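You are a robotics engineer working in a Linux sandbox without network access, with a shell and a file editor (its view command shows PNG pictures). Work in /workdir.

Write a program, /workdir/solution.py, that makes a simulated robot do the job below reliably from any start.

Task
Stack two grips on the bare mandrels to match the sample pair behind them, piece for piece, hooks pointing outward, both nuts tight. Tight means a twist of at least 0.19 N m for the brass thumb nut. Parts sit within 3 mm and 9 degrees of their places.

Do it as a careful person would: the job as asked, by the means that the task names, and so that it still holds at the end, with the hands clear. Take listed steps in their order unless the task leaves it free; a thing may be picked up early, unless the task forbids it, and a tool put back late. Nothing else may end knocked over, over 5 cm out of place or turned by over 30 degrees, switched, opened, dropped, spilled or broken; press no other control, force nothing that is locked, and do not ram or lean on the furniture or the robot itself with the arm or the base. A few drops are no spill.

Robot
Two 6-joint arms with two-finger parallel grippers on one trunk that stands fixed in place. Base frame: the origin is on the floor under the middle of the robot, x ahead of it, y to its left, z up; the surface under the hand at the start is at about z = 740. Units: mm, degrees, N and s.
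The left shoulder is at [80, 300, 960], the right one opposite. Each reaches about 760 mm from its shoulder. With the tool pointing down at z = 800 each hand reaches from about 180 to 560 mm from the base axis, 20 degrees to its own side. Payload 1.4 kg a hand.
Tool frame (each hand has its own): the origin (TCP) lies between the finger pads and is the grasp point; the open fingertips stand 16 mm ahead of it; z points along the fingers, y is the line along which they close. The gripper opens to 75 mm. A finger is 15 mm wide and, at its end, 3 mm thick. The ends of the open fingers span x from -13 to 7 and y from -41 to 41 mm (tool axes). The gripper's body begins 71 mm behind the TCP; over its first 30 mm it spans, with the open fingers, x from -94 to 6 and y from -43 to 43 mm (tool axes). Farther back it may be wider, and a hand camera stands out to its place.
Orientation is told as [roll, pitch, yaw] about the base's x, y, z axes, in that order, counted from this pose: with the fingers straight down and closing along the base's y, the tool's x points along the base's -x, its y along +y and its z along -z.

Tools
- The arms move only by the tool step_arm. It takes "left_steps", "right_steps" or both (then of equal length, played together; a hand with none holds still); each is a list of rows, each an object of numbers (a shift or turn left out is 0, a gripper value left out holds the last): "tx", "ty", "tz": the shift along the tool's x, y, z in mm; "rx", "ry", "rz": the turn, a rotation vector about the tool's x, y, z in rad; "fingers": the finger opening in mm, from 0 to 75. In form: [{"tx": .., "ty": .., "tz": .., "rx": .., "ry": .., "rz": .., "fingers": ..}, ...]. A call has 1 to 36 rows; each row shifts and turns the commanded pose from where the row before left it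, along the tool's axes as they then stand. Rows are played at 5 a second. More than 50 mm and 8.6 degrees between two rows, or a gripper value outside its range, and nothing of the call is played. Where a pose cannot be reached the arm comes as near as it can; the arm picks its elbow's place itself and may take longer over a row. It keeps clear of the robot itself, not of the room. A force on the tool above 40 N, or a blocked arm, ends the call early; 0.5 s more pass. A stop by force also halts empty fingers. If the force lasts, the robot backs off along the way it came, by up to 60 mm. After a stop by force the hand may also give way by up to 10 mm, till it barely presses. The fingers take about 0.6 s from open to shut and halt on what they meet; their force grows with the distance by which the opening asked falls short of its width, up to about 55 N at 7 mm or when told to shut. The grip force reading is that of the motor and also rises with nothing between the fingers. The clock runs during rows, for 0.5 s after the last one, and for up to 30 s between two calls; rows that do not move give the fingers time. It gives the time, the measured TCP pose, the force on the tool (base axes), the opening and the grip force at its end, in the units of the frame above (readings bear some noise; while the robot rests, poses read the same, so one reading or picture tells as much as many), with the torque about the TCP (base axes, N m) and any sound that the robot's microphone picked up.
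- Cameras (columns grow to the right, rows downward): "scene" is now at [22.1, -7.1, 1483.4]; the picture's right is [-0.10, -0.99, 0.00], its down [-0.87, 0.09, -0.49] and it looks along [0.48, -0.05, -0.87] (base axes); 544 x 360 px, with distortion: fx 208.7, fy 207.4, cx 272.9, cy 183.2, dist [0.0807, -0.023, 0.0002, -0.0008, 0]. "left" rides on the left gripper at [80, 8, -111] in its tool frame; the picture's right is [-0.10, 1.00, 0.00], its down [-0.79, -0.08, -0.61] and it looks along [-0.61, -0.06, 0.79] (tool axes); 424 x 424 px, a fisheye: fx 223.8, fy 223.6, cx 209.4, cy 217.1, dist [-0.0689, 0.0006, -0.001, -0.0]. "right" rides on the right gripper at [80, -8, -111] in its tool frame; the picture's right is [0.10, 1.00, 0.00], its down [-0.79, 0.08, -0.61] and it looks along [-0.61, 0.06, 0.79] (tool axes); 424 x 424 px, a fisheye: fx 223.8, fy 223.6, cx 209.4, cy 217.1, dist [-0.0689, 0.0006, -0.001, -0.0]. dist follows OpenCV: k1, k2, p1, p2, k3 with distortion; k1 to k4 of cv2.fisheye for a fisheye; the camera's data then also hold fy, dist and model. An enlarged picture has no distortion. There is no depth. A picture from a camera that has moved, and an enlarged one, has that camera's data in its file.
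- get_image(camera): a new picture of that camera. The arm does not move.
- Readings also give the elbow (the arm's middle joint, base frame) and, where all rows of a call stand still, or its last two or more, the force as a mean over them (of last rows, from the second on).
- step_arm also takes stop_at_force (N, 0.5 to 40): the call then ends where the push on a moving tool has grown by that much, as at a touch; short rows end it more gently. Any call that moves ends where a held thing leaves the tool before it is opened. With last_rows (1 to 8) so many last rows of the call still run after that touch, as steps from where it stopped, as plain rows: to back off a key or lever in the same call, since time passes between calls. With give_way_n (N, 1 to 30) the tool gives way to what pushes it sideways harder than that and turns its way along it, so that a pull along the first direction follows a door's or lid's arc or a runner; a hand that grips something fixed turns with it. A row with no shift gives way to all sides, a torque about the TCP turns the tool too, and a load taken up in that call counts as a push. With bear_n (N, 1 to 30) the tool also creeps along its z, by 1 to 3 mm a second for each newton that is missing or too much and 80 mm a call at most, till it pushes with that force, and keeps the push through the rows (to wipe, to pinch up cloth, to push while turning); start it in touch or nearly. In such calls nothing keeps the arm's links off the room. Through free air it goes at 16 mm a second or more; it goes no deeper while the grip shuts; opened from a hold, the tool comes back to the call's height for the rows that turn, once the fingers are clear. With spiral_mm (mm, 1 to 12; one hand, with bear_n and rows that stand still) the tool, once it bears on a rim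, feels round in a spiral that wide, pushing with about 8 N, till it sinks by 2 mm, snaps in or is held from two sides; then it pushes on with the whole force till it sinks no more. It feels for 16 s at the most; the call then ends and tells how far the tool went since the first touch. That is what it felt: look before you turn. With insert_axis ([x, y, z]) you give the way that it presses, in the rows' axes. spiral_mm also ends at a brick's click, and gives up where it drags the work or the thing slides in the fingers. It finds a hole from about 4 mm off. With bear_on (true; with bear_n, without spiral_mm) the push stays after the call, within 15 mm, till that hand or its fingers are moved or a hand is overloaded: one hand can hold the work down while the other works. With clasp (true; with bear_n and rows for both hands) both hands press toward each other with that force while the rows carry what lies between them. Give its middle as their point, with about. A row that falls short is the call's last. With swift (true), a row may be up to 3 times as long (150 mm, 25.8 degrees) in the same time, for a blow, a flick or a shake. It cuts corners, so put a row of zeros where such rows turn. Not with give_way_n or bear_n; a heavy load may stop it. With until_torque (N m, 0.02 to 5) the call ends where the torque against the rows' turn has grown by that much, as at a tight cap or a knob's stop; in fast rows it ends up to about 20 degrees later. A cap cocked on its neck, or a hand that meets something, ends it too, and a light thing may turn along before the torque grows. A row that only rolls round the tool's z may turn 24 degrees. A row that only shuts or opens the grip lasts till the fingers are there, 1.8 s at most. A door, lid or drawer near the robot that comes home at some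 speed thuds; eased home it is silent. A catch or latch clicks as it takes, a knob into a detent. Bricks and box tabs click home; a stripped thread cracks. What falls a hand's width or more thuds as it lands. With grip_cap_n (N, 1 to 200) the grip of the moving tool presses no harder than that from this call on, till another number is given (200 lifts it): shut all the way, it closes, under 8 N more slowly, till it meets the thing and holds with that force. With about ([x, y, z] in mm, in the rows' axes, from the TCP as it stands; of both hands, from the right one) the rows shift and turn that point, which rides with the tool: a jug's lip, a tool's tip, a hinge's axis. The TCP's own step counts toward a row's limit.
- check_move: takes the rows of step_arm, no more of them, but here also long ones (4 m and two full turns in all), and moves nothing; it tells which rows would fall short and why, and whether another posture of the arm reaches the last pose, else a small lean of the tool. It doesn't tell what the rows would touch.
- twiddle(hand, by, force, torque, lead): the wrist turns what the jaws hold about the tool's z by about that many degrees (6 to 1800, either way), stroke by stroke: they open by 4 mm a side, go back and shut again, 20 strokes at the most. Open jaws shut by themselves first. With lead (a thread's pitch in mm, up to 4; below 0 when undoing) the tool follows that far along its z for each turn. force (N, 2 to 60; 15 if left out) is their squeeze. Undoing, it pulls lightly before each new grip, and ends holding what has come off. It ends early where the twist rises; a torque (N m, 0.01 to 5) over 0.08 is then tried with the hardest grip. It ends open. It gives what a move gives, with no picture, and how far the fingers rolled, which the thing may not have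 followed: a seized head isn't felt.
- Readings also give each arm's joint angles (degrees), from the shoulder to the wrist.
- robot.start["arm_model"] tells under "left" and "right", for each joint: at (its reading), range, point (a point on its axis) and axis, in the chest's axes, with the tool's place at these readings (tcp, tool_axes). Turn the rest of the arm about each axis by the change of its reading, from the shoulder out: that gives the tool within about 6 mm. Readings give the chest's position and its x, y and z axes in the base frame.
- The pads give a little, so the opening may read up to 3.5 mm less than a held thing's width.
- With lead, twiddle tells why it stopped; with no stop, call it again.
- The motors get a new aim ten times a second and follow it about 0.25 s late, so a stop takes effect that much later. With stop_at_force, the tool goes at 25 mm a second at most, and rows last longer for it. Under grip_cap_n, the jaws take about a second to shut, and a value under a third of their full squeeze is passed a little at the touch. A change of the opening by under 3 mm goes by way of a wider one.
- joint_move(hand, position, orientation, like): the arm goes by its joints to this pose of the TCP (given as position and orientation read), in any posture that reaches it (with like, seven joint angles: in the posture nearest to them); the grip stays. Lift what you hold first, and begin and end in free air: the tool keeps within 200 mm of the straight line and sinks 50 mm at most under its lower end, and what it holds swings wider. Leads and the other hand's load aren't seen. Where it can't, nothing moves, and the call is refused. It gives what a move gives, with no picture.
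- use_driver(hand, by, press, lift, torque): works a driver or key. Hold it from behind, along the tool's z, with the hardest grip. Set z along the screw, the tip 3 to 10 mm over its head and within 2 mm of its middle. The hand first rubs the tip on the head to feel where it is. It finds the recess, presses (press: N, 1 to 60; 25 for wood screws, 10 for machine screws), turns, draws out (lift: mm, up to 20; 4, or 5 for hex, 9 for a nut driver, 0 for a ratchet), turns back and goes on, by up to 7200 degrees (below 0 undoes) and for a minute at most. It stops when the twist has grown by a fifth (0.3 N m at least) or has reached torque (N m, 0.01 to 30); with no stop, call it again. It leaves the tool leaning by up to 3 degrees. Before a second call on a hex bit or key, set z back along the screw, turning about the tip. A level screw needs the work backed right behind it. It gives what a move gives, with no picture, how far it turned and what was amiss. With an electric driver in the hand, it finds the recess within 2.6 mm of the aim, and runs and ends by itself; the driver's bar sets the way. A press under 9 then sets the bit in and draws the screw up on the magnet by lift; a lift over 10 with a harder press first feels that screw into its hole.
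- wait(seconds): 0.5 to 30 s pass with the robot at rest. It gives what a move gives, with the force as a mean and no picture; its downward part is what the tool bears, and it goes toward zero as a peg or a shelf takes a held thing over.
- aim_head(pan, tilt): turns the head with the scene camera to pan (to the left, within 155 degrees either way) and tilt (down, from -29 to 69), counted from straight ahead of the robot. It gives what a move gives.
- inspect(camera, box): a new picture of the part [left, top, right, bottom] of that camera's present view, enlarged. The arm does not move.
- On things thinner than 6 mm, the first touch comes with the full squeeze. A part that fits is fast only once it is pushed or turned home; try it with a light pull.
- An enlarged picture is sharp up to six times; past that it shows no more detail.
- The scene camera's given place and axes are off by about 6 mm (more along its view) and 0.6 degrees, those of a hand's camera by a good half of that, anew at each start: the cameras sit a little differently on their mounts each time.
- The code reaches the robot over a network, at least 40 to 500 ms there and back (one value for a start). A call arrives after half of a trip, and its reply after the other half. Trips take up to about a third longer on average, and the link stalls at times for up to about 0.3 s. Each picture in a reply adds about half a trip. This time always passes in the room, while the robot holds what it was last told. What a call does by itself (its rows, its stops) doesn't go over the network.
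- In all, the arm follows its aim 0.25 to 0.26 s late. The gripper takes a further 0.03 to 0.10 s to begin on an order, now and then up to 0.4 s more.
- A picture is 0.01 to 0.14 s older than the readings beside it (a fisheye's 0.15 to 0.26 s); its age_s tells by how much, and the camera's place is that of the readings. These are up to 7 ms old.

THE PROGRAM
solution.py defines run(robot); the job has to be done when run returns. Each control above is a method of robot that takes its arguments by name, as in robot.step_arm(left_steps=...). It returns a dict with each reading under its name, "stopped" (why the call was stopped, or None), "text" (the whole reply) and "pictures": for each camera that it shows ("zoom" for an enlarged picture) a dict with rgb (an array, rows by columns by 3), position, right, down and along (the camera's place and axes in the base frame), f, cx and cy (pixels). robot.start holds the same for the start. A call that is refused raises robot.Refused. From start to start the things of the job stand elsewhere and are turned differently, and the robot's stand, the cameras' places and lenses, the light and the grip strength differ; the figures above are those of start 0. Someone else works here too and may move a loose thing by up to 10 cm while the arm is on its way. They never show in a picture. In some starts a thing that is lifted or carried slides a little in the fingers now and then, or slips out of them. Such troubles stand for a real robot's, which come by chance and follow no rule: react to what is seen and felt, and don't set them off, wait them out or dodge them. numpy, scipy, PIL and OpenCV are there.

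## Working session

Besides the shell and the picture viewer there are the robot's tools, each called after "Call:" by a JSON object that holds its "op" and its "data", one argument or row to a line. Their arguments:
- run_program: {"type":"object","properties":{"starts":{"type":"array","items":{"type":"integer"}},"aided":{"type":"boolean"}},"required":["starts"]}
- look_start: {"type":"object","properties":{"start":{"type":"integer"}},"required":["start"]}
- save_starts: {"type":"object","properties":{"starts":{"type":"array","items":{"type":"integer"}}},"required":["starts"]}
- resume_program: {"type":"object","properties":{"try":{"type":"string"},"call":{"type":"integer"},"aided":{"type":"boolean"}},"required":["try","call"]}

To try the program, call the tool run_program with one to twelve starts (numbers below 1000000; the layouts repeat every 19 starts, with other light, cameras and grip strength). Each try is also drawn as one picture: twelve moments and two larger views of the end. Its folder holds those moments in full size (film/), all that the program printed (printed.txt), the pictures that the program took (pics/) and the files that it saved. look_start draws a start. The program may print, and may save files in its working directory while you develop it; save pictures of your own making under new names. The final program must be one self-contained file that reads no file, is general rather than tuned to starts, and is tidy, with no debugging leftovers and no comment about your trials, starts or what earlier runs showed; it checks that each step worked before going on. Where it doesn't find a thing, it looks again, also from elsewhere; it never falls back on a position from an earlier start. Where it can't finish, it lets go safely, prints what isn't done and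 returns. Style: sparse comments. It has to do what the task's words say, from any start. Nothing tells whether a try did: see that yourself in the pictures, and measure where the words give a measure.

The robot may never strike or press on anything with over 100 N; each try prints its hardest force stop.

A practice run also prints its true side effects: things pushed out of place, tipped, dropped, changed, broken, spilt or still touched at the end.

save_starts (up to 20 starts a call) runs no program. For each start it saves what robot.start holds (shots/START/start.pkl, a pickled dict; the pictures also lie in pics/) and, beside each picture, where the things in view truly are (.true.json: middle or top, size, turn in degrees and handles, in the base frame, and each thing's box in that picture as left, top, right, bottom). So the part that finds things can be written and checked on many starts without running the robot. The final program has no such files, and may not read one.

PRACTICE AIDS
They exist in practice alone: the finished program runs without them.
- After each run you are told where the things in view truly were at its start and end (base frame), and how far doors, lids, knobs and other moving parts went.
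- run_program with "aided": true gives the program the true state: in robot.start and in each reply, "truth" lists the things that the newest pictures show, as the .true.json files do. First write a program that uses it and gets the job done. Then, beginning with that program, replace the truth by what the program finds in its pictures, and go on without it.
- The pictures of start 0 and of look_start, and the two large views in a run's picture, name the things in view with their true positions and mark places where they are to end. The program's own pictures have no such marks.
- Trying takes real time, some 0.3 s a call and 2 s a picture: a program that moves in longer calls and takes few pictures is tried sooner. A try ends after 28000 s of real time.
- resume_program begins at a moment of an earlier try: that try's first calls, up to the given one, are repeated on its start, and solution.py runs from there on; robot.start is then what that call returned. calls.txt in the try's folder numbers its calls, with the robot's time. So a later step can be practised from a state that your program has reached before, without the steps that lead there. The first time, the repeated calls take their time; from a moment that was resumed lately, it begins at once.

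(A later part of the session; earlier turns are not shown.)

```bash
cd /workdir && cat src/g_room.py src/h_plan.py
```

```text
# -------------------------------------------------------------- keeping clear

# Balls that fill a finger: z, radius, and their x.
FINGER_BALLS = [(15, 1.5, (6, 0, -5)), (8, 2.2, (5, -1, -6, -10)), (0, 3, (3.5, -3, -10, -16)),
                (-9, 4, (2, -6, -14, -22)), (-20, 6, (0, -10, -20, -31)), (-33, 8.5, (-2, -15, -28, -41)),
                (-48, 11, (-5, -22, -39, -56)), (-62, 13, (-7, -25, -44, -63, -82))]
CAMERA = np.array([87.0, 8.0, -120.0])


@functools.lru_cache(maxsize=None)
def hand_balls(side, opening):
    """Rows of x, y, z and radius that fill the hand, in the tool's frame."""
    camera = CAMERA * [1, SIDES[side], 1]
    balls = [(x, s * (opening / 2 + r), z, r) for z, r, xs in FINGER_BALLS for x in xs for s in (1, -1)]
    balls += [(x, y, -85, 14) for x in (-8, -32, -56, -80) for y in (-29, 0, 29)]
    balls += [(-44, 0, z, 31) for z in (-115, -145)] + [(*camera, 16)]
    balls += [(x, camera[1], -122, 8) for x in range(-5, 75, 13)]
    return np.array(balls, float)


def load_balls(thing, H):
    """The same for a held thing."""
    points = apply(H, thing.body.V[:, ::4].reshape(-1, 3))
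    return np.c_[points, np.zeros(len(points))]


def arm_balls(side, T):
    _, p, axes = chain(side, joints_for(side, T)[0])
    motor = SIDES[side] * axes[4]
    return np.array([(*p[4], 36), (*(p[4] + 40 * motor), 36), (*(p[4] + 80 * motor), 38), (*p[3], 42),
                     *((*(p[3] + (p[2] - p[3]) * t), 42) for t in (0.2, 0.4))])


def prism(body, T):
    """A body as an upright prism with rounded corners: middle, yaw, core half sizes, rounding and top."""
    points, R = apply(T, body.points), rot("z", yaw_of(T))[:2, :2]
    flat = points[:, :2] @ R
    half = np.ptp(flat, axis=0) / 2
    rounding = 0.7 * half.min() if len(points) > 12 else 0.0
    return [*(R @ (flat.min(0) + half)), *R[:, 0], *(half - rounding), rounding, points[:, 2].max()]


ROBOT = [[60, 300, 1, 0, 0, 0, 85, 1020], [60, -300, 1, 0, 0, 0, 85, 1020], [10, 0, 1, 0, 0, 0, 70, 1500],
         [0, 0, 1, 0, 168, 450, 0, 858]]


class Room:
    """What the hand must keep off."""

    def __init__(self, items):
        self.prisms = np.array(ROBOT + [prism(body, T) for body, T in items], float)

    def gaps(self, balls):
        """The distance of each ball from the nearest prism."""
        x, y, c, s, a, b, rounding, top = self.prisms.T
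        dx, dy = balls[..., 0, None] - x, balls[..., 1, None] - y
        side = np.hypot(np.maximum(abs(c * dx + s * dy) - a, 0), np.maximum(abs(c * dy - s * dx) - b, 0)) - rounding
        over = balls[..., 2, None] - top
        distance = np.hypot(np.maximum(side, 0), np.maximum(over, 0)) + np.minimum(np.maximum(side, over), 0)
        return distance.min(-1) - balls[..., 3]

    def gap(self, side, T, balls, spare_tips=False):
        """The least distance of the arm and the balls that ride on its tool from the prisms and the bench."""
        placed = np.vstack([np.c_[apply(T, balls[:, :3]), balls[:, 3]], arm_balls(side, T)])
        height = placed[:, 2] - placed[:, 3] - TABLE_Z
        if spare_tips:
            height[:len(balls)][balls[:, 2] > -40] = np.inf
        return min(self.gaps(placed).min(), height.min())


def azimuth(side, p):
    return math.degrees(math.atan2(p[1] - 300 * SIDES[side], p[0] - 60))


def outward(side, p):
    return unit([p[0] - 60, p[1] - 300 * SIDES[side], 0.0])


def round_about(side, bearing, radius, z, lean):
    return pose(tool_axes(bearing, lean), [60, 300 * SIDES[side], z] + rot("z", bearing) @ [radius, 0, 0])


def stations(side, T, scatter):
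    """Postures to pass through on the way from or to T, with `scatter` more of them at random."""
    p, q, out = T[:3, 3], joints_for(side, T)[0], []
    for rise in (0, 40, 90, 150, 210):
        ways = (shifted(T, rise * UP - pull * outward(side, p)) for pull in range(0 if rise else 80, 260, 10))
        out += [X for X in ways if reach_margin(side, X) > 10 and X[2, 3] < 1020][:1]
    out += [round_about(side, azimuth(side, p), 340, z, 15) for z in (830, 970)]
    out = [joints_for(side, X)[0] for X in out] + [q + [0, -a, 0, a / 2, 0, 0] for a in (8, 16, 26)]
    out += list(q + [0, -12, 5, 0, 0, 0] + np.random.default_rng(0).normal(0, [7, 9, 12, 12, 12, 20], (scatter, 6)))
    return [q for q in out if np.all(q > Q_LOW + 3) and np.all(q < Q_HIGH - 3) and q[2] > 26 and wrist_room(q) > 5]


def route(room, side, A, B, balls, laden=False):
    """Poses from A to B that keep clear of the room, low ones if the hand is laden; None if there are none."""
    for scatter, clearance in ((0, 24), (25, 18), (60, 10)):
        nodes = [joints_for(side, T)[0] for T in (A, B)] + stations(side, A, scatter) + stations(side, B, scatter)
        poses = shortest_way(room, side, nodes, balls, clearance, laden)
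        if poses:
            return poses[:-1] + [B]
    return None


def shortest_way(room, side, nodes, balls, clearance, laden):
    """The way from the first posture to the second over any of the others."""
    poses = [chain(side, q)[0] for q in nodes]
    places, gaps = [T[:3, 3] for T in poses], [room.gap(side, T, balls) for T in poses]

    def needed(p):
        return min([clearance] + [gaps[k] - 3 + 0.15 * np.linalg.norm(p - places[k]) for k in (0, 1)])

    def length(i, k):
        return max(np.linalg.norm(places[i] - places[k]), 4.5 * np.abs(nodes[i] - nodes[k]).max())

    def leg(i, k):
        way = []
        for t in np.linspace(0, 1, int(length(i, k) / 14) + 2)[1:]:
            way.append(chain(side, nodes[i] + (nodes[k] - nodes[i]) * t)[0])
            if room.gap(side, way[-1], balls) < needed(way[-1][:3, 3]):
                return None
        return way

    free = {k for k, gap in enumerate(gaps) if gap >= needed(places[k])}
    reached, queue, last, cost = {0: []}, [], 0, 0.0
    while last != 1:
        for k in free - set(reached):
            height = (places[last][2] + places[k][2]) / 2 - TABLE_Z
            total = cost + 30 + length(last, k) * (1 + laden * height / 80)
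            heapq.heappush(queue, (total + length(k, 1), total, last, k))
        way = None
        while not way:
            if not queue:
                return None
            _, cost, i, last = heapq.heappop(queue)
            way = None if last in reached else leg(i, last)
        reached[last] = reached[i] + way
    return reached[1]


# ------------------------------------------------------------------ planning

NO_WAY = math.inf
PAD = np.array([[6.0, 0, -8], [6.5, 0, 16], [-6, 0, 15.5], [-26, 0, -8]])
HOVER = 24.0


def strain(margin):
    return 8 * math.exp(-margin / 7) if margin > 3 else NO_WAY


def risk(gap):
    return 14 * math.exp(-gap / 4) if gap > 0.5 else NO_WAY


def grip_pose(thing, T, angle, lean, low, along=0.0):
    """The hand astride a thing that lies at T, its fingertips `low` above the thing's underside."""
    turn = rot("z", yaw_of(T) + angle)
    points = apply(T, thing.body.points) @ turn
    pad = PAD @ tool_axes(0, lean).T
    tip = pad[:, 2].argmin()
    level = pad[tip, 2] + np.clip(np.ptp(points[:, 2]) - low - 1, 3, 8)
    section = np.mean([np.interp(level, edge[:, 2], edge[:, 0]) for edge in (pad[tip::-1], pad[tip:])])
    p = [points[:, 0].mean() + along - section, (points[:, 1].min() + points[:, 1].max()) / 2,
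         points[:, 2].min() + low - pad[tip, 2]]
    return pose(turn @ tool_axes(0, lean), turn @ p)


def span(thing, H):
    """A thing's width between the fingers."""
    return np.ptp(apply(H, thing.body.points)[:, 1])


def way_in(room, arm, G, thing, H, opening):
    """The cost of coming to G and of leaving it, and the two offsets from G through which that goes."""
    cost = strain(arm.margin(G))
    if cost == NO_WAY:
        return NO_WAY, None
    balls, load = hand_balls(arm.side, round(opening)), load_balls(thing, H)
    gap = room.gap(arm.side, G, balls, True)
    if risk(gap) == NO_WAY:
        return NO_WAY, None
    load = np.c_[apply(G, load[:, :3]), load[:, 3]]
    snug = min(room.gaps(load).min(), 6) - 1
    rise, back = load[:, 2].max() + 45 - G[2, 3], G[:3, 2] / G[2, 2]
    best = NO_WAY, None
    for first, then in ((UP, UP), (UP, back), (back, back)):
        near = 12 * first
        far = near + 8 * first + (rise - 20) * then
        offsets = (near, (near + far) / 2, far)
        if min(room.gaps(load + [*d, 0]).min() for d in offsets) > snug:
            least = min([gap] + [room.gap(arm.side, shifted(G, d), balls, True) + 0.1 * d[2] for d in offsets])
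            clear = room.gap(arm.side, shifted(G, far), balls)
            total = cost + risk(least) + risk(clear - 4) + strain(min(arm.margin(shifted(G, d)) for d in (near, far)))
            if total < best[0]:
                best = total, (near, far)
            if total < cost + risk(gap) + 0.3:
                break
    return best


class Grasp:
    """A way to take hold of a thing, with what speaks against it."""

    def __init__(self, arm, thing, angle, lean, low, along, play):
        self.arm, self.thing, self.play = arm, thing, play
        self.style, self.way = (angle, lean, low, along), None
        skew = 0 if thing.kind == NUT else abs(wrap(angle, 180))
        self.cost = (abs(lean - 20) / 15 + max(lean - 44, 0) / 3 + abs(along) / 2 + (10 - play) / 3
                     + min(skew / 12, 3 + (90 - skew) / 12) * (2 if thing.shape == "pommel" else 1)
                     + abs(low - usual_low(thing)) / 10)

    def pose(self, T=None):
        return grip_pose(self.thing, self.thing.T if T is None else T, *self.style)

    def weigh(self, room, T=None):
        T = self.thing.T if T is None else T
        G = self.pose(T)
        if reach_margin(self.arm.side, G) < -12:
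            return NO_WAY
        self.H = inv(G) @ T
        self.opening = min(span(self.thing, self.H) + 2 * self.play, OPEN)
        cost, self.way = way_in(room, self.arm, G, self.thing, self.H, self.opening)
        cost += 6 * sum(np.linalg.norm((X - G)[:3, 3]) < 30 and angle_between(X[:3, :3], G[:3, :3]) < 12
                        for X in self.arm.failures)
        return self.cost + cost + abs(wrap(yaw_of(T) + self.style[0] - azimuth(self.arm.side, T[:3, 3]))) / 90


def usual_low(thing):
    return {"ring": 3.0, "nut": 3.5, "ferrule": 4.5, "long block": 10.0}.get(thing.shape, 7.0)


LEANS = (10, 20, 25, 30, 35, 40, 44, 48, 51)


def any_grasps(arms, thing):
    low, height = usual_low(thing), thing.body.height
    postures = [(lean, low) for lean in (0, *LEANS)]
    if height > 20:
        postures += [(lean, height - 14) for lean in (20, 35, 48, 54, 58)]
    offsets = (0,) if thing.kind == NUT else (0, -4, 4, -7)
    return [Grasp(arm, thing, angle, lean, low, along, play) for arm in arms for angle in range(0, 360, 15)
            for lean, low in postures for along in offsets for play in (10, 5)
            if abs(wrap(yaw_of(thing.T) + angle - azimuth(arm.side, thing.middle))) < 125]


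def cheapest(options, weigh, count=1, limit=NO_WAY):
    """The few options of least weight, as pairs of weight and option; none weighs less than its cost."""
    found = []
    for option in sorted(options, key=lambda o: o.cost):
        if option.cost >= (found[-1][0] if len(found) == count else limit):
            break
        weight = weigh(option)
        if weight < limit:
            found = sorted(found + [(weight, option)], key=lambda f: f[0])[:count]
    return found


def threading(room, arm, stack, thing, H, spare=0):
    """The cost of threading a held thing, its yaw on the mandrel and how far it can be lowered."""
    balls = hand_balls(arm.side, round(span(thing, H) + 12))
    full = TIP_Z - stack.seat(stack.kinds.index(thing.kind, stack.count))
    yaws = {"pommel": (0,), "nut": range(0, 360, 15)}.get(thing.shape, (0, 180))
    best = NO_WAY, None, None
    for yaw in yaws:
        X = stack.foot @ at(z=TIP_Z, yaw=yaw) @ inv(H)
        if reach_margin(arm.side, X) < -12:
            continue
        cost = strain(arm.margin(shifted(X, HOVER * UP)) + 2 - spare) + max(180 - tilt_of(X) - 30, 0) / 2
        if thing.kind == NUT:
            cost += abs(wrap(yaw_of(X) - 90 * SIDES[arm.side])) / 60
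        depth = min(full, (64 + H[2, 3]) / max(-H[2, 2], 0.3))
        for d in np.linspace(0, depth, 5):
            low = shifted(X, -d * UP)
            if arm.margin(low) < 2 + spare or room.gap(arm.side, low, balls) < 10 + spare:
                depth = d - depth / 4
                break
        cost += (full - depth) / 30 if depth >= min(full, 40) else NO_WAY
        if cost < best[0]:
            best = cost, yaw, depth
    return best


def direct_grasps(room, arms, stack, thing):
    """The grasps with which a thing can go straight onto the stack; their cost includes the threading."""
    grasps = []
    for arm in arms:
        for lean in LEANS[:-2]:
            for angle in (0,) if thing.kind == NUT else (0, 180):
                low = usual_low(thing)
                cost = threading(room, arm, stack, thing, inv(grip_pose(thing, np.eye(4), angle, lean, low)), 4)[0]
                for turn in range(0, 360, 15) if thing.kind == NUT else (angle,):
                    for along, play in ((0, 10), (0, 5), (4, 5), (-4, 5))[:2 if thing.kind == NUT else 4]:
                        grasps.append(Grasp(arm, thing, turn, lean, low, along, play))
                        grasps[-1].cost += cost
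    return [g for g in grasps if g.cost < NO_WAY]


class TipGuess:
    """Odds on where a mandrel's tip truly is, beside the place at which the hand's camera shows it."""

    PLACES = np.mgrid[-4:4.1:0.25, -4:4.1:0.25].reshape(2, -1).T

    def __init__(self, found_before, play):
        self.play = np.array(play)
        likeliest = sum(found_before, np.zeros(2)) / (len(found_before) + 0.7)
        self.odds = np.exp(-np.linalg.norm(self.PLACES - likeliest, axis=1) / 0.7)

    def caught(self, aside):
        return 1 / (1 + (((self.PLACES - aside) / self.play) ** 2).sum(1) ** 2)

    def best(self):
        return max(self.PLACES, key=lambda aside: self.odds @ self.caught(aside))

    def missed(self, aside):
        self.odds *= 1 - 0.9 * self.caught(aside)


class Spot:
    """A pose in which to put a held thing down."""

    def __init__(self, T, cost):
        self.T, self.cost, self.way = T, cost, None


def awkwardness(side, G):
    p = G[:3, 3]
    return (abs(wrap(yaw_of(G) + 180 - azimuth(side, p))) / 90) ** 2 + strain(reach_margin(side, G) - 10) \
        + max(350 - math.hypot(p[0] - 60, p[1] - 300 * SIDES[side]), 0) / 25


def put_down(room, plate, arm, thing, H, takers=()):
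    """The best free spot for a held thing, if possible one from which one of the `takers` gets it."""
    takers = sorted((g for g in takers if g.play == 10), key=lambda g: g.cost)
    takers = [(g, g.pose(np.eye(4))) for g in takers if thing.kind != NUT or g.style[0] % 90 == 0][:4]
    spots, reach = [], np.linalg.norm(thing.body.points[:, :2], axis=1).max()
    for x in range(280, 530, 35):
        for y in plate[1, 3] + np.arange(-440, 441, 40):
            free = room.gaps(np.array([x, y, TABLE_Z, reach]))
            if free < 22 or math.hypot(x - 60, y - 300 * SIDES[arm.side]) > 640:
                continue
            for yaw in range(0, 360, 30):
                T = at(x, y, TABLE_Z, yaw)
                cost = awkwardness(arm.side, T @ inv(H)) + 40 / free + abs(y - plate[1, 3]) / 400
                if cost < NO_WAY:
                    onward = min([g.cost + awkwardness(g.arm.side, T @ G) for g, G in takers] + [40])
                    spots.append(Spot(T, cost + onward * bool(takers)))

    def weigh(spot):
        cost, spot.way = way_in(room, arm, spot.T @ inv(H), thing, H, span(thing, H) + 16)
        if takers and cost < NO_WAY:
            cost += min([g.weigh(room, spot.T) - g.cost for g, _ in takers] + [40])
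        return spot.cost + cost

    return (cheapest(sorted(spots, key=lambda s: s.cost)[:80], weigh) or [(NO_WAY, None)])[0]


def drag_way(room, arms, thing):
    """The best way to draw a thing to where it can be grasped: arm, first and last pose, and offset to come by."""
    top = apply(thing.T, thing.body.points)
    top = top[top[:, 2] > top[:, 2].max() - 3].mean(0)
    tips = np.vstack([body.V[-2:].reshape(-1, 3) for body in FINGERS.values()])
    load = np.c_[apply(thing.T, thing.body.points[::3]), np.zeros(len(thing.body.points[::3]))]
    snug = min(room.gaps(load).min() - 1, 5)
    postures = []
    for arm in arms:
        for aside, lean, roll in itertools.product((0, -20, 20, -50, 50), (0, 20, 40, 50, 55, 59, 63), range(-90, 91, 30)):
            R = tool_axes(azimuth(arm.side, top) + aside, lean) @ rot("z", roll)
            low = tips @ R.T
            G = pose(R, top - low[low[:, 2] < low[:, 2].min() + 1].mean(0))
            back = 30 * unit(UP - outward(arm.side, top))
            cost = min(arm.margin(G), arm.margin(shifted(G, back)))
            cost = strain(cost) + lean / 30 + abs(roll) / 90 + abs(aside) / 50
            if cost < NO_WAY:
                postures.append((cost + risk(room.gap(arm.side, G, hand_balls(arm.side, 0)) - 3), arm, G, back))
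    postures = sorted((p for p in postures if p[0] < NO_WAY), key=lambda p: p[0])[:12]
    best = NO_WAY, None
    for turn in range(0, 360, 30) if postures else ():
        d = rot("z", turn) @ [70.0, 0, 0]
        steps = [d * t for t in (0.25, 0.5, 0.75, 1)]
        if min(room.gaps(load + [*s, 0]).min() for s in steps) < snug:
            continue
        for cost, arm, G, back in postures:
            cost += strain(arm.margin(shifted(G, d))) + 2 * d @ outward(arm.side, top) / 70
            cost += risk(min(room.gap(arm.side, shifted(G, s), hand_balls(arm.side, 0)) for s in steps) - 3)
            if cost < best[0]:
                there = Thing(thing.kind, shifted(thing.T, d))
                cost += (cheapest(any_grasps(arms, there), lambda g: g.weigh(room), limit=15) or [(30,)])[0][0]
                best = min(best, (cost, (arm, G, shifted(G, d), back)), key=lambda b: b[0])
                break
    return best[1]


def nut_grip(stack, heading, lean):
    T = stack.piece(-1)[1]
    return grip_pose(Thing(NUT, T), T, heading - yaw_of(T), lean, 4.5)


def off_nut(stack, heading, lean):
    return shifted(nut_grip(stack, heading, lean), rot("z", heading) @ [-35, 0, 12])


def nut_stroke(room, arms, stack):
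    """The arm, its lean, and the first and last heading of the best stroke for turning a nut down."""
    best = -NO_WAY, None
    for arm in arms:
        for lean in (15, 20, 25, 30, 35):
            first = None
            for heading in range(120, -121, -5):
                G = nut_grip(stack, heading, lean)
                if arm.margin(G) > 9 and room.gap(arm.side, G, hand_balls(arm.side, 44)) > 12:
                    first = heading if first is None else min(first, heading + 150)
                    if first - heading >= 45:
                        best = max(best, (first - heading - 1.5 * lean, (arm, lean, first, heading)), key=lambda b: b[0])
                else:
                    first = None
    return best[1]
```

```bash
cd /workdir && cat src/i_bench.py src/j_hand.py
```

```text
# ------------------------------------------------------------------- the job

GRIP = 25.0


class Trouble(Exception):
    pass


def level(T):
    return at(T[0, 3], T[1, 3], TABLE_Z, yaw_of(T))


def park_pose(side):
    return round_about(side, 100 * SIDES[side], 320, 980, 10)


class Bench:
    """What is known of the things on the bench, and the looking that tells it."""

    def __init__(self, robot):
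        self.robot = robot
        self.plate = self.sample = self.scene = None
        self.stacks, self.samples, self.things = [], [], []

    def fixed(self, without=None, finished=False):
        """The fixture and the sample with all that is or will be on them, but for one mandrel."""
        items = [(body, self.plate @ T) for body, T in fixture_members()[1:]] + [(PLATE, self.sample)]
        items += [piece for stack in self.stacks + self.samples for piece in stack.pieces(finished)]
        return [(body, T) for body, T in items if not without or np.linalg.norm((T - without.foot)[:2, 3]) > 5]

    def loose(self, without=None):
        return [(t.body, t.T) for t in self.things if t is not without]

    def room(self, thing=None, stack=None, finished=False):
        return Room(self.fixed(stack, finished) + self.loose(thing))

    def wanted(self):
        return [kind for stack in self.stacks for kind in stack.wanted]

    def close_up(self, point, focal):
        lens = self.scene.lens
        half = np.array([lens.w, lens.h]) / 2 * lens.fx / focal
        middle = np.clip(self.scene.pixels(np.array(point, float)), half, [lens.w, lens.h] - half)
        box = np.r_[middle - half, middle + half].astype(int).tolist()
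        return View(self.robot.inspect(camera="scene", box=box)["pictures"]["zoom"])

    def find_plates(self, pan, tilt):
        self.robot.aim_head(pan=pan, tilt=tilt)
        self.scene = View(self.robot.get_image(camera="scene")["pictures"]["scene"])
        rough = find_labels(self.scene)
        if rough is None:
            return False
        plate = fit_plate(self.close_up(apply(rough[0], [-10, 0, 60]), 1300), fixture_members(), rough[:1])
        if plate is None:
            return False
        view = self.close_up(apply(rough[1], [-10, 0, 65]), 1400)
        sample = fit_plate(view, fixture_members()[:2], [rough[1], plate @ at(x=(inv(plate) @ rough[1])[0, 3])])
        if sample is None:
            return False
        readings = {side: read_stack(view, sample @ at(y=s * MANDREL_Y)) for side, s in SIDES.items()}
        self.plate, self.sample = plate, sample
        self.samples = [Stack(sample, side, kinds, len(kinds)) for side, (kinds, _) in readings.items()]
        self.stacks = [Stack(plate, side, kinds) for side, (kinds, _) in readings.items()]
        return all(cost < 7 for _, cost in readings.values())

    def survey(self):
        """Find the loose parts anew with the head's camera, but for those that the stacks hide."""
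        fixed, eye = self.fixed(), inv(self.scene.C)
        hidden = [t for t in self.things if self.scene.behind(fixed, 4).visible(apply(eye @ t.T, t.body.points)).mean() < 0.8]
        sightings = [[Thing(t.kind, t.T, 100)] for t in hidden]
        for x in (375, 650):
            for y in (-390, 0, 390):
                sightings += find_things(self.close_up([x, self.plate[1, 3] + y, TABLE_Z + 10], 900), fixed)
        self.things = sort_out(sightings, self.wanted())

    def sight_fixture(self, arm, close=None, held=()):
        """Correct an arm's idea of its own pose from a look at the fixture."""
        pieces = [(body, inv(self.plate) @ T) for stack in self.stacks for body, T in stack.pieces()]
        body = Group(fixture_members() + pieces)
        views = [v.behind(self.loose() + list(held), 2) for v in (arm.wide(), close) if v]
        T = self.plate
        if arm.slack.spread(arm.read, inv(arm.T) @ T)[:3].max() > 4:
            starts = search(views[0], body, [T @ at(yaw=a) for a in (-6, -3, 0, 3, 6)], 36, 2, 4)
            T = max((refine(views[:1], body, X, (15, 15, 15, 4, 4, 4), (6, 5, 4, 3, 2, 1)) for X in starts),
                    key=lambda f: f.merit).T
        else:
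            T = refine(views[:1], body, T, (4, 4, 4, 1, 1, 1), (4, 3, 2, 1.5, 1)).T
        fit = refine(views, body, T, (4, 4, 4, 1, 1, 1), (4, 3, 2, 1.5, 1, 1))
        if fit.score > 0.3:
            arm.learn(fit, self.plate, (0.1, 0.1, 0.1, 0.03, 0.03, 0.03))
        return fit.score > 0.3

    def sight_thing(self, arm, thing, reach):
        """Bring a thing's pose, and the arm's idea of its own, up to date from the hand's camera."""
        spread = arm.slack.spread(arm.read, inv(arm.T) @ thing.T)
        view = arm.zoom(thing.middle, 32 + reach).behind(self.fixed() + self.loose(thing))
        turns = [(0, 0, a) for a in (-12, -6, 6, 12) if thing.kind != NUT]
        fit = locate(view, thing.body, thing.T, (8, 8, 3, 1, 1, 10 if turns else 0.1), reach, turns)
        if fit.score < (0.33 if reach > 8 else 0.25):
            return False
        miss = np.linalg.norm((fit.T - thing.T)[:2, 3])
        loose = 4 if miss < 2.5 * math.hypot(4, spread[:2].max()) and reach > 8 else 100
        thing.T = level(arm.learn(fit, at(*thing.T[:2, 3], TABLE_Z, yaw_of(fit.T)), (loose, loose, 0.2, 0.1, 0.1, 100)))
        return True

    def sight_piece(self, arm, stack, k):
        """How far above its place a piece is seen on its mandrel; None if it is not seen there."""
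        body, T = stack.piece(k)
        lower = copy.copy(stack)
        lower.count = k
        others = self.fixed(stack) + self.loose() + lower.pieces() + [(BAR, stack.foot), (THREAD, stack.foot)]
        view = arm.zoom(apply(T, body.points.mean(0)), 45).behind(others, 1.5)
        fits = [refine([view], body, T @ at(z=z), (1, 1, 2, 0.3, 0.3, 3), (3, 2, 1.3, 1)) for z in (-3, 0, 3)]
        fit = max(fits, key=lambda f: f.score)
        return offset(T, fit.T)[2] if fit.score > 0.3 else None


class Hand:
    """An arm at work on the bench, and what it holds."""

    def __init__(self, robot, side, bench):
        self.arm, self.side, self.bench = Arm(robot, side), side, bench
        self.thing = self.H = None
        self.way_out, self.parked = [], False
        self.tips_found = {side: [] for side in SIDES}

    def balls(self):
        balls = hand_balls(self.side, round(max(self.arm.width, self.arm.opening)))
        return np.vstack([balls, load_balls(self.thing, self.H)]) if self.thing else balls

    def sure(self, stop):
        if stop:
            raise Trouble(f"the {self.side} arm stopped: {stop}")

    def leave(self):
        """Back out of a tight place the way that was noted on going in."""
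        path = [self.arm.T]
        for T, step in zip(self.way_out[::-1], (7, 14)):
            path += between(path[-1], T, step)
        self.sure(self.arm.follow(path[1:]))
        self.way_out = []

    def travel(self, T):
        arm = self.arm
        self.leave()
        if arm.lag > 12 or not arm.aim_known:
            arm.jump(arm.T)
        poses = route(self.bench.room(), self.side, arm.T, T, self.balls(), self.thing is not None)
        if poses is None:
            raise Trouble(f"no free way for the {self.side} arm")
        self.parked = False
        self.sure(arm.follow(paced(poses, arm.T, 34 if self.thing else 45)))
        self.sure("it fell short" if arm.lag > 16 else None)

    def park(self):
        if not self.parked:
            self.travel(park_pose(self.side))
            self.parked = True

    def get_bearings(self):
        """Look at the fixture from a few sides, to learn how the arm's readings err."""
        arm, plate = self.arm, self.bench.plate[:3, 3]
        bearing = azimuth(self.side, plate)
        distance = math.hypot(plate[0] - 60, plate[1] - 300 * SIDES[self.side])
        seen = 0
        for aside, back, z, lean in ((0, 170, 985, 10), (-55, 110, 960, 20), (55, 110, 960, 20)):
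            T = pose(tool_axes(bearing + aside, lean), plate * [1, 1, 0] + rot("z", bearing + aside) @ [-back, 0, z])
            while arm.margin(T) < 15 and distance > 400:
                T = shifted(T, -20 * outward(self.side, T[:3, 3]))
            if arm.margin(T) >= 15:
                self.travel(T)
                seen += self.bench.sight_fixture(arm)
        return seen > 0

    def holds(self):
        return self.thing is not None and self.arm.width > 6

    def sight_held(self):
        """See how the held thing sits in the fingers; give back the picture, or None if that is not plain."""
        arm, body = self.arm, self.thing.body
        if not self.holds():
            raise Trouble(f"the {self.thing.name} is not between the fingers")
        T = arm.T @ self.H
        view = arm.zoom(apply(T, body.points.mean(0) * [1, 1, 0.3]), 48 if self.thing.shape == "pommel" else 42)
        spin = 0.1 if self.thing.kind == NUT else 4
        fit = refine([view], body, T, (2, 2, 2, 1.5, 1.5, spin))
        for reach, turn in ((10, 24), (28, 60)):
            turns = [a * self.H[1, :3] for a in range(-turn, turn + 1, 12) if a]
            slid = locate(view, body, T, (reach / 2,) * 3 + (turn / 2, turn / 2, 3 * spin), reach, turns)
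            if slid.score > 1.12 * fit.score and slid.length > 0.5 * fit.length:
                fit = slid
            if fit.score > 0.36:
                break
        if fit.score < 0.26 or abs(arm.width + 1.5 - span(self.thing, inv(arm.T) @ fit.T)) > 6:
            return None
        self.H = inv(arm.T) @ fit.T
        return view

    def find(self, thing, reach):
        if not self.bench.sight_thing(self.arm, thing, reach):
            self.bench.things.remove(thing)
            raise Trouble(f"the {thing.name} is not where it was")

    def pick(self, grasp):
        """Lift a thing; give back False if it lies so that the grasp has to be chosen anew."""
        arm, bench, thing = self.arm, self.bench, grasp.thing
        grasp.weigh(bench.room(thing))
        arm.opening = grasp.opening
        arm.failures.append(grasp.pose())
        self.travel(shifted(grasp.pose(), grasp.way[1]))
        before = thing.T
        self.find(thing, 20)
        away = np.linalg.norm((thing.T - before)[:2, 3])
        if grasp.weigh(bench.room(thing)) == NO_WAY or away > 22:
            return False
        near, far = grasp.way
        self.sure(arm.correct(shifted(grasp.pose(), far)) if away > 4 else None)
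        self.way_out = [shifted(grasp.pose(), far)]
        self.sure(arm.correct(shifted(grasp.pose(), near), 12))
        self.find(thing, 6)
        G = grasp.pose()
        self.sure(arm.settle(shifted(G, near), (2, 2, 4), 2, grasp.H))
        self.way_out = [shifted(G, far), shifted(G, 1.6 * near)]
        self.sure(arm.correct(G, 4) or arm.settle(G, (1.8, 1.8, 1.5), 3, grasp.H))
        if arm.T[2, 3] - G[2, 3] > 4:
            raise Trouble(f"something is under the fingers at the {thing.name}")
        self.sure(arm.set_fingers(0, grip_cap_n=GRIP))
        self.thing, self.H = thing, inv(arm.T) @ thing.T
        self.H[1, 3] += span(thing, self.H) / 2 - apply(self.H, thing.body.points)[:, 1].max()
        bench.things.remove(thing)
        self.leave()
        if self.sight_held():
            arm.failures.pop()
        return True

    def let_go(self):
        thing, self.thing = self.thing, None
        self.arm.set_fingers(min(self.arm.width + 18, OPEN), 2)
        return thing

    def put(self, takers=()):
        """Set the held thing down on a free spot, if possible where one of the `takers` gets it."""
        arm, bench = self.arm, self.bench
        _, spot = put_down(bench.room(finished=True), bench.plate, arm, self.thing, self.H, takers)
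        if spot is None:
            raise Trouble(f"no room to put the {self.thing.name} down")
        near, far = spot.way
        self.travel(shifted(spot.T @ inv(self.H), far))
        self.sight_held()
        G = spot.T @ inv(self.H)
        self.way_out = [shifted(G, far), shifted(G, near)]
        self.sure(arm.correct(shifted(G, near), 12))
        arm.correct(shifted(G, -3 * UP), 3)
        self.thing.T = level(arm.T @ self.H)
        bench.things.append(self.let_go())
        self.leave()

    def drag(self, thing, first, last, back):
        """Draw a thing along the bench with the shut fingers' tips on its top."""
        arm, before = self.arm, thing.T
        arm.opening = 0.0
        self.travel(shifted(first, back))
        self.find(thing, 20)
        first, last = (shifted(T, (thing.T - before)[:3, 3]) for T in (first, last))
        self.way_out = [shifted(first, back)]
        self.sure(arm.correct(shifted(first, 8 * UP)) or arm.settle(shifted(first, 8 * UP), (2, 2, 4), 2))
        self.sure(arm.play(between(arm.aim, shifted(arm.aim, -18 * UP), 3)))
        self.way_out = [shifted(last, back), shifted(last, 16 * UP)]
        self.sure(arm.play(between(arm.aim, shifted(arm.aim, (last - first)[:3, 3]), 5)))
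        thing.T = shifted(thing.T, (last - first)[:3, 3])
        self.leave()

    def off_tip(self, stack):
        """Where the held thing's underside is, from the mandrel's tip."""
        return (inv(stack.foot) @ self.arm.T @ self.H)[:3, 3] - TIP_Z * UP

    def over(self, stack, yaw, height, aside=(0, 0)):
        return stack.foot @ at(*aside, TIP_Z + height, yaw) @ inv(self.H)

    def sight_over(self, stack, yaw):
        """Look at the held thing and the fixture; tell whether the thing still sits well."""
        before, view = self.H, self.sight_held()
        if view and not self.bench.sight_fixture(self.arm, view, [(self.thing.body, self.arm.T @ self.H)]):
            raise Trouble("the fixture is not seen from the hand")
        slid = np.abs(offset(before, self.H))
        return view is not None and slid.max() < 9 and self.arm.margin(self.over(stack, yaw, 4)) > 1

    def catch_tip(self, stack, yaw):
        """Get the held thing's hole onto the mandrel's tip, trying anew beside each miss."""
        arm, nut = self.arm, self.thing.kind == NUT
        guess = TipGuess(self.tips_found[stack.side], (1.2, 1.2) if nut else (3.5, 1.4))
        for _ in range(10):
            aside = guess.best()
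            self.sure(arm.correct(self.over(stack, yaw, 10, aside)))
            if not self.sight_over(stack, yaw):
                break
            T = self.over(stack, yaw, 4, aside)
            self.sure(arm.correct(T, 3) or arm.settle(T, (0.6 if nut else 1.5, 0.6, 3), 5, self.H))
            self.sure(arm.correct(self.over(stack, yaw, -12, aside), 3))
            if self.off_tip(stack)[2] < -5.5:
                return True
            guess.missed(self.off_tip(stack)[:2])
        return False

    def sink(self, stack, depth, enough, wiggles=(), step=4.0):
        """Aim the threaded thing at a depth, wiggling it where it is held up; tell whether it got deep enough."""
        arm = self.arm
        down = shifted(arm.aim, (arm.read[2, 3] - arm.aim[2, 3] - self.off_tip(stack)[2] - depth) * UP)
        self.sure(arm.play(between(arm.aim, down, step)))
        for x, yaw in wiggles:
            if self.off_tip(stack)[2] < -enough:
                break
            axis = pose(stack.foot[:3, :3], (arm.T @ self.H)[:3, 3])
            self.sure(arm.play(between(arm.aim, axis @ at(x, 0, 0, yaw) @ inv(axis) @ down, 1.5, 2)))
        return self.off_tip(stack)[2] < -enough

    def lower_onto(self, stack, yaw, depth):
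        if not (self.sight_over(stack, yaw) and self.catch_tip(stack, yaw)):
            return False
        if self.thing.kind == NUT:
            return self.sink(stack, 22, 6)
        enough = min(depth - 4, 31)
        if not self.sink(stack, enough + 11, enough, [(0, 4), (0, -4), (5, 7), (-5, -7), (-9, 0), (9, 0)]):
            return False
        if enough == 31:
            self.tips_found[stack.side].append(self.off_tip(stack)[:2])
        return depth < 45 or self.sink(stack, depth + 2, enough, step=7.0)

    def thread(self, stack):
        """Thread the held thing onto the stack; tell whether that could be done from this grasp."""
        arm, bench = self.arm, self.bench
        cost, yaw, depth = threading(bench.room(None, stack), arm, stack, self.thing, self.H)
        if cost == NO_WAY:
            return False
        stack.nut_gap = 6.0
        hover = self.over(stack, yaw, HOVER)
        self.travel(hover)
        self.way_out = [hover, hover]
        try:
            if not self.lower_onto(stack, yaw, depth):
                return False
        except Trouble:
            arm.play([arm.aim] * 2)
            if self.holds():
                raise
        thing = self.let_go()
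        self.leave()
        if bench.sight_piece(arm, stack, stack.count) is None:
            raise Trouble(f"the {thing.name} is not on its mandrel")
        stack.count += 1
        return True

    def turn_nut(self, stack, lean, first, last, step, **options):
        path = [nut_grip(stack, h, lean) for h in np.linspace(first, last, math.ceil(abs(last - first) / step) + 1)]
        return self.arm.follow(path[1:], **options)

    def take_nut(self, stack, lean, heading, grip):
        arm = self.arm
        G = nut_grip(stack, heading, lean)
        self.sure(arm.settle(G, (1.5, 1.5, 2), 4, inv(G) @ stack.piece(-1)[1]) or arm.set_fingers(0, grip_cap_n=grip))
        if abs(arm.width - 23.5) > 3:
            raise Trouble("the nut is not between the fingers")

    def stroke(self, stack, lean, first, last, grip, step, torque):
        """Turn the nut on from the first heading, and come back to it; tell whether the torque was met."""
        arm = self.arm
        self.take_nut(stack, lean, first, grip)
        stop = self.turn_nut(stack, lean, first, last, step, until_torque=torque)
        heading = wrap(yaw_of(arm.T) + 180)
        stack.nut_gap = max(stack.nut_gap - (first - heading) / 360, 0)
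        self.sure(arm.set_fingers(42.0) or self.turn_nut(stack, lean, heading, first, 8))
        return "torque" in (stop or "")

    def screw(self, stack, lean, first, last):
        """Run the nut down stroke by stroke, and tighten it."""
        arm, bench = self.arm, self.bench
        middle = (first + last) / 2
        arm.opening = 42.0
        self.travel(off_nut(stack, middle, lean))
        bench.sight_fixture(arm)
        self.way_out = [off_nut(stack, middle, lean)]
        self.sure(arm.correct(nut_grip(stack, middle, lean)) or self.turn_nut(stack, lean, middle, first, 8))
        for count in range(45):
            if self.stroke(stack, lean, first, last, 22, 7, 0.25) and self.tighten(stack, lean, first, last):
                break
        stack.tight = True
        self.sure(self.turn_nut(stack, lean, first, middle, 8))
        self.leave()

    def tighten(self, stack, lean, first, last):
        met = self.stroke(stack, lean, first, max(last, first - 70), 200, 2, 0.45)
        self.bench.sight_piece(self.arm, stack, stack.count - 1)
        return met
```

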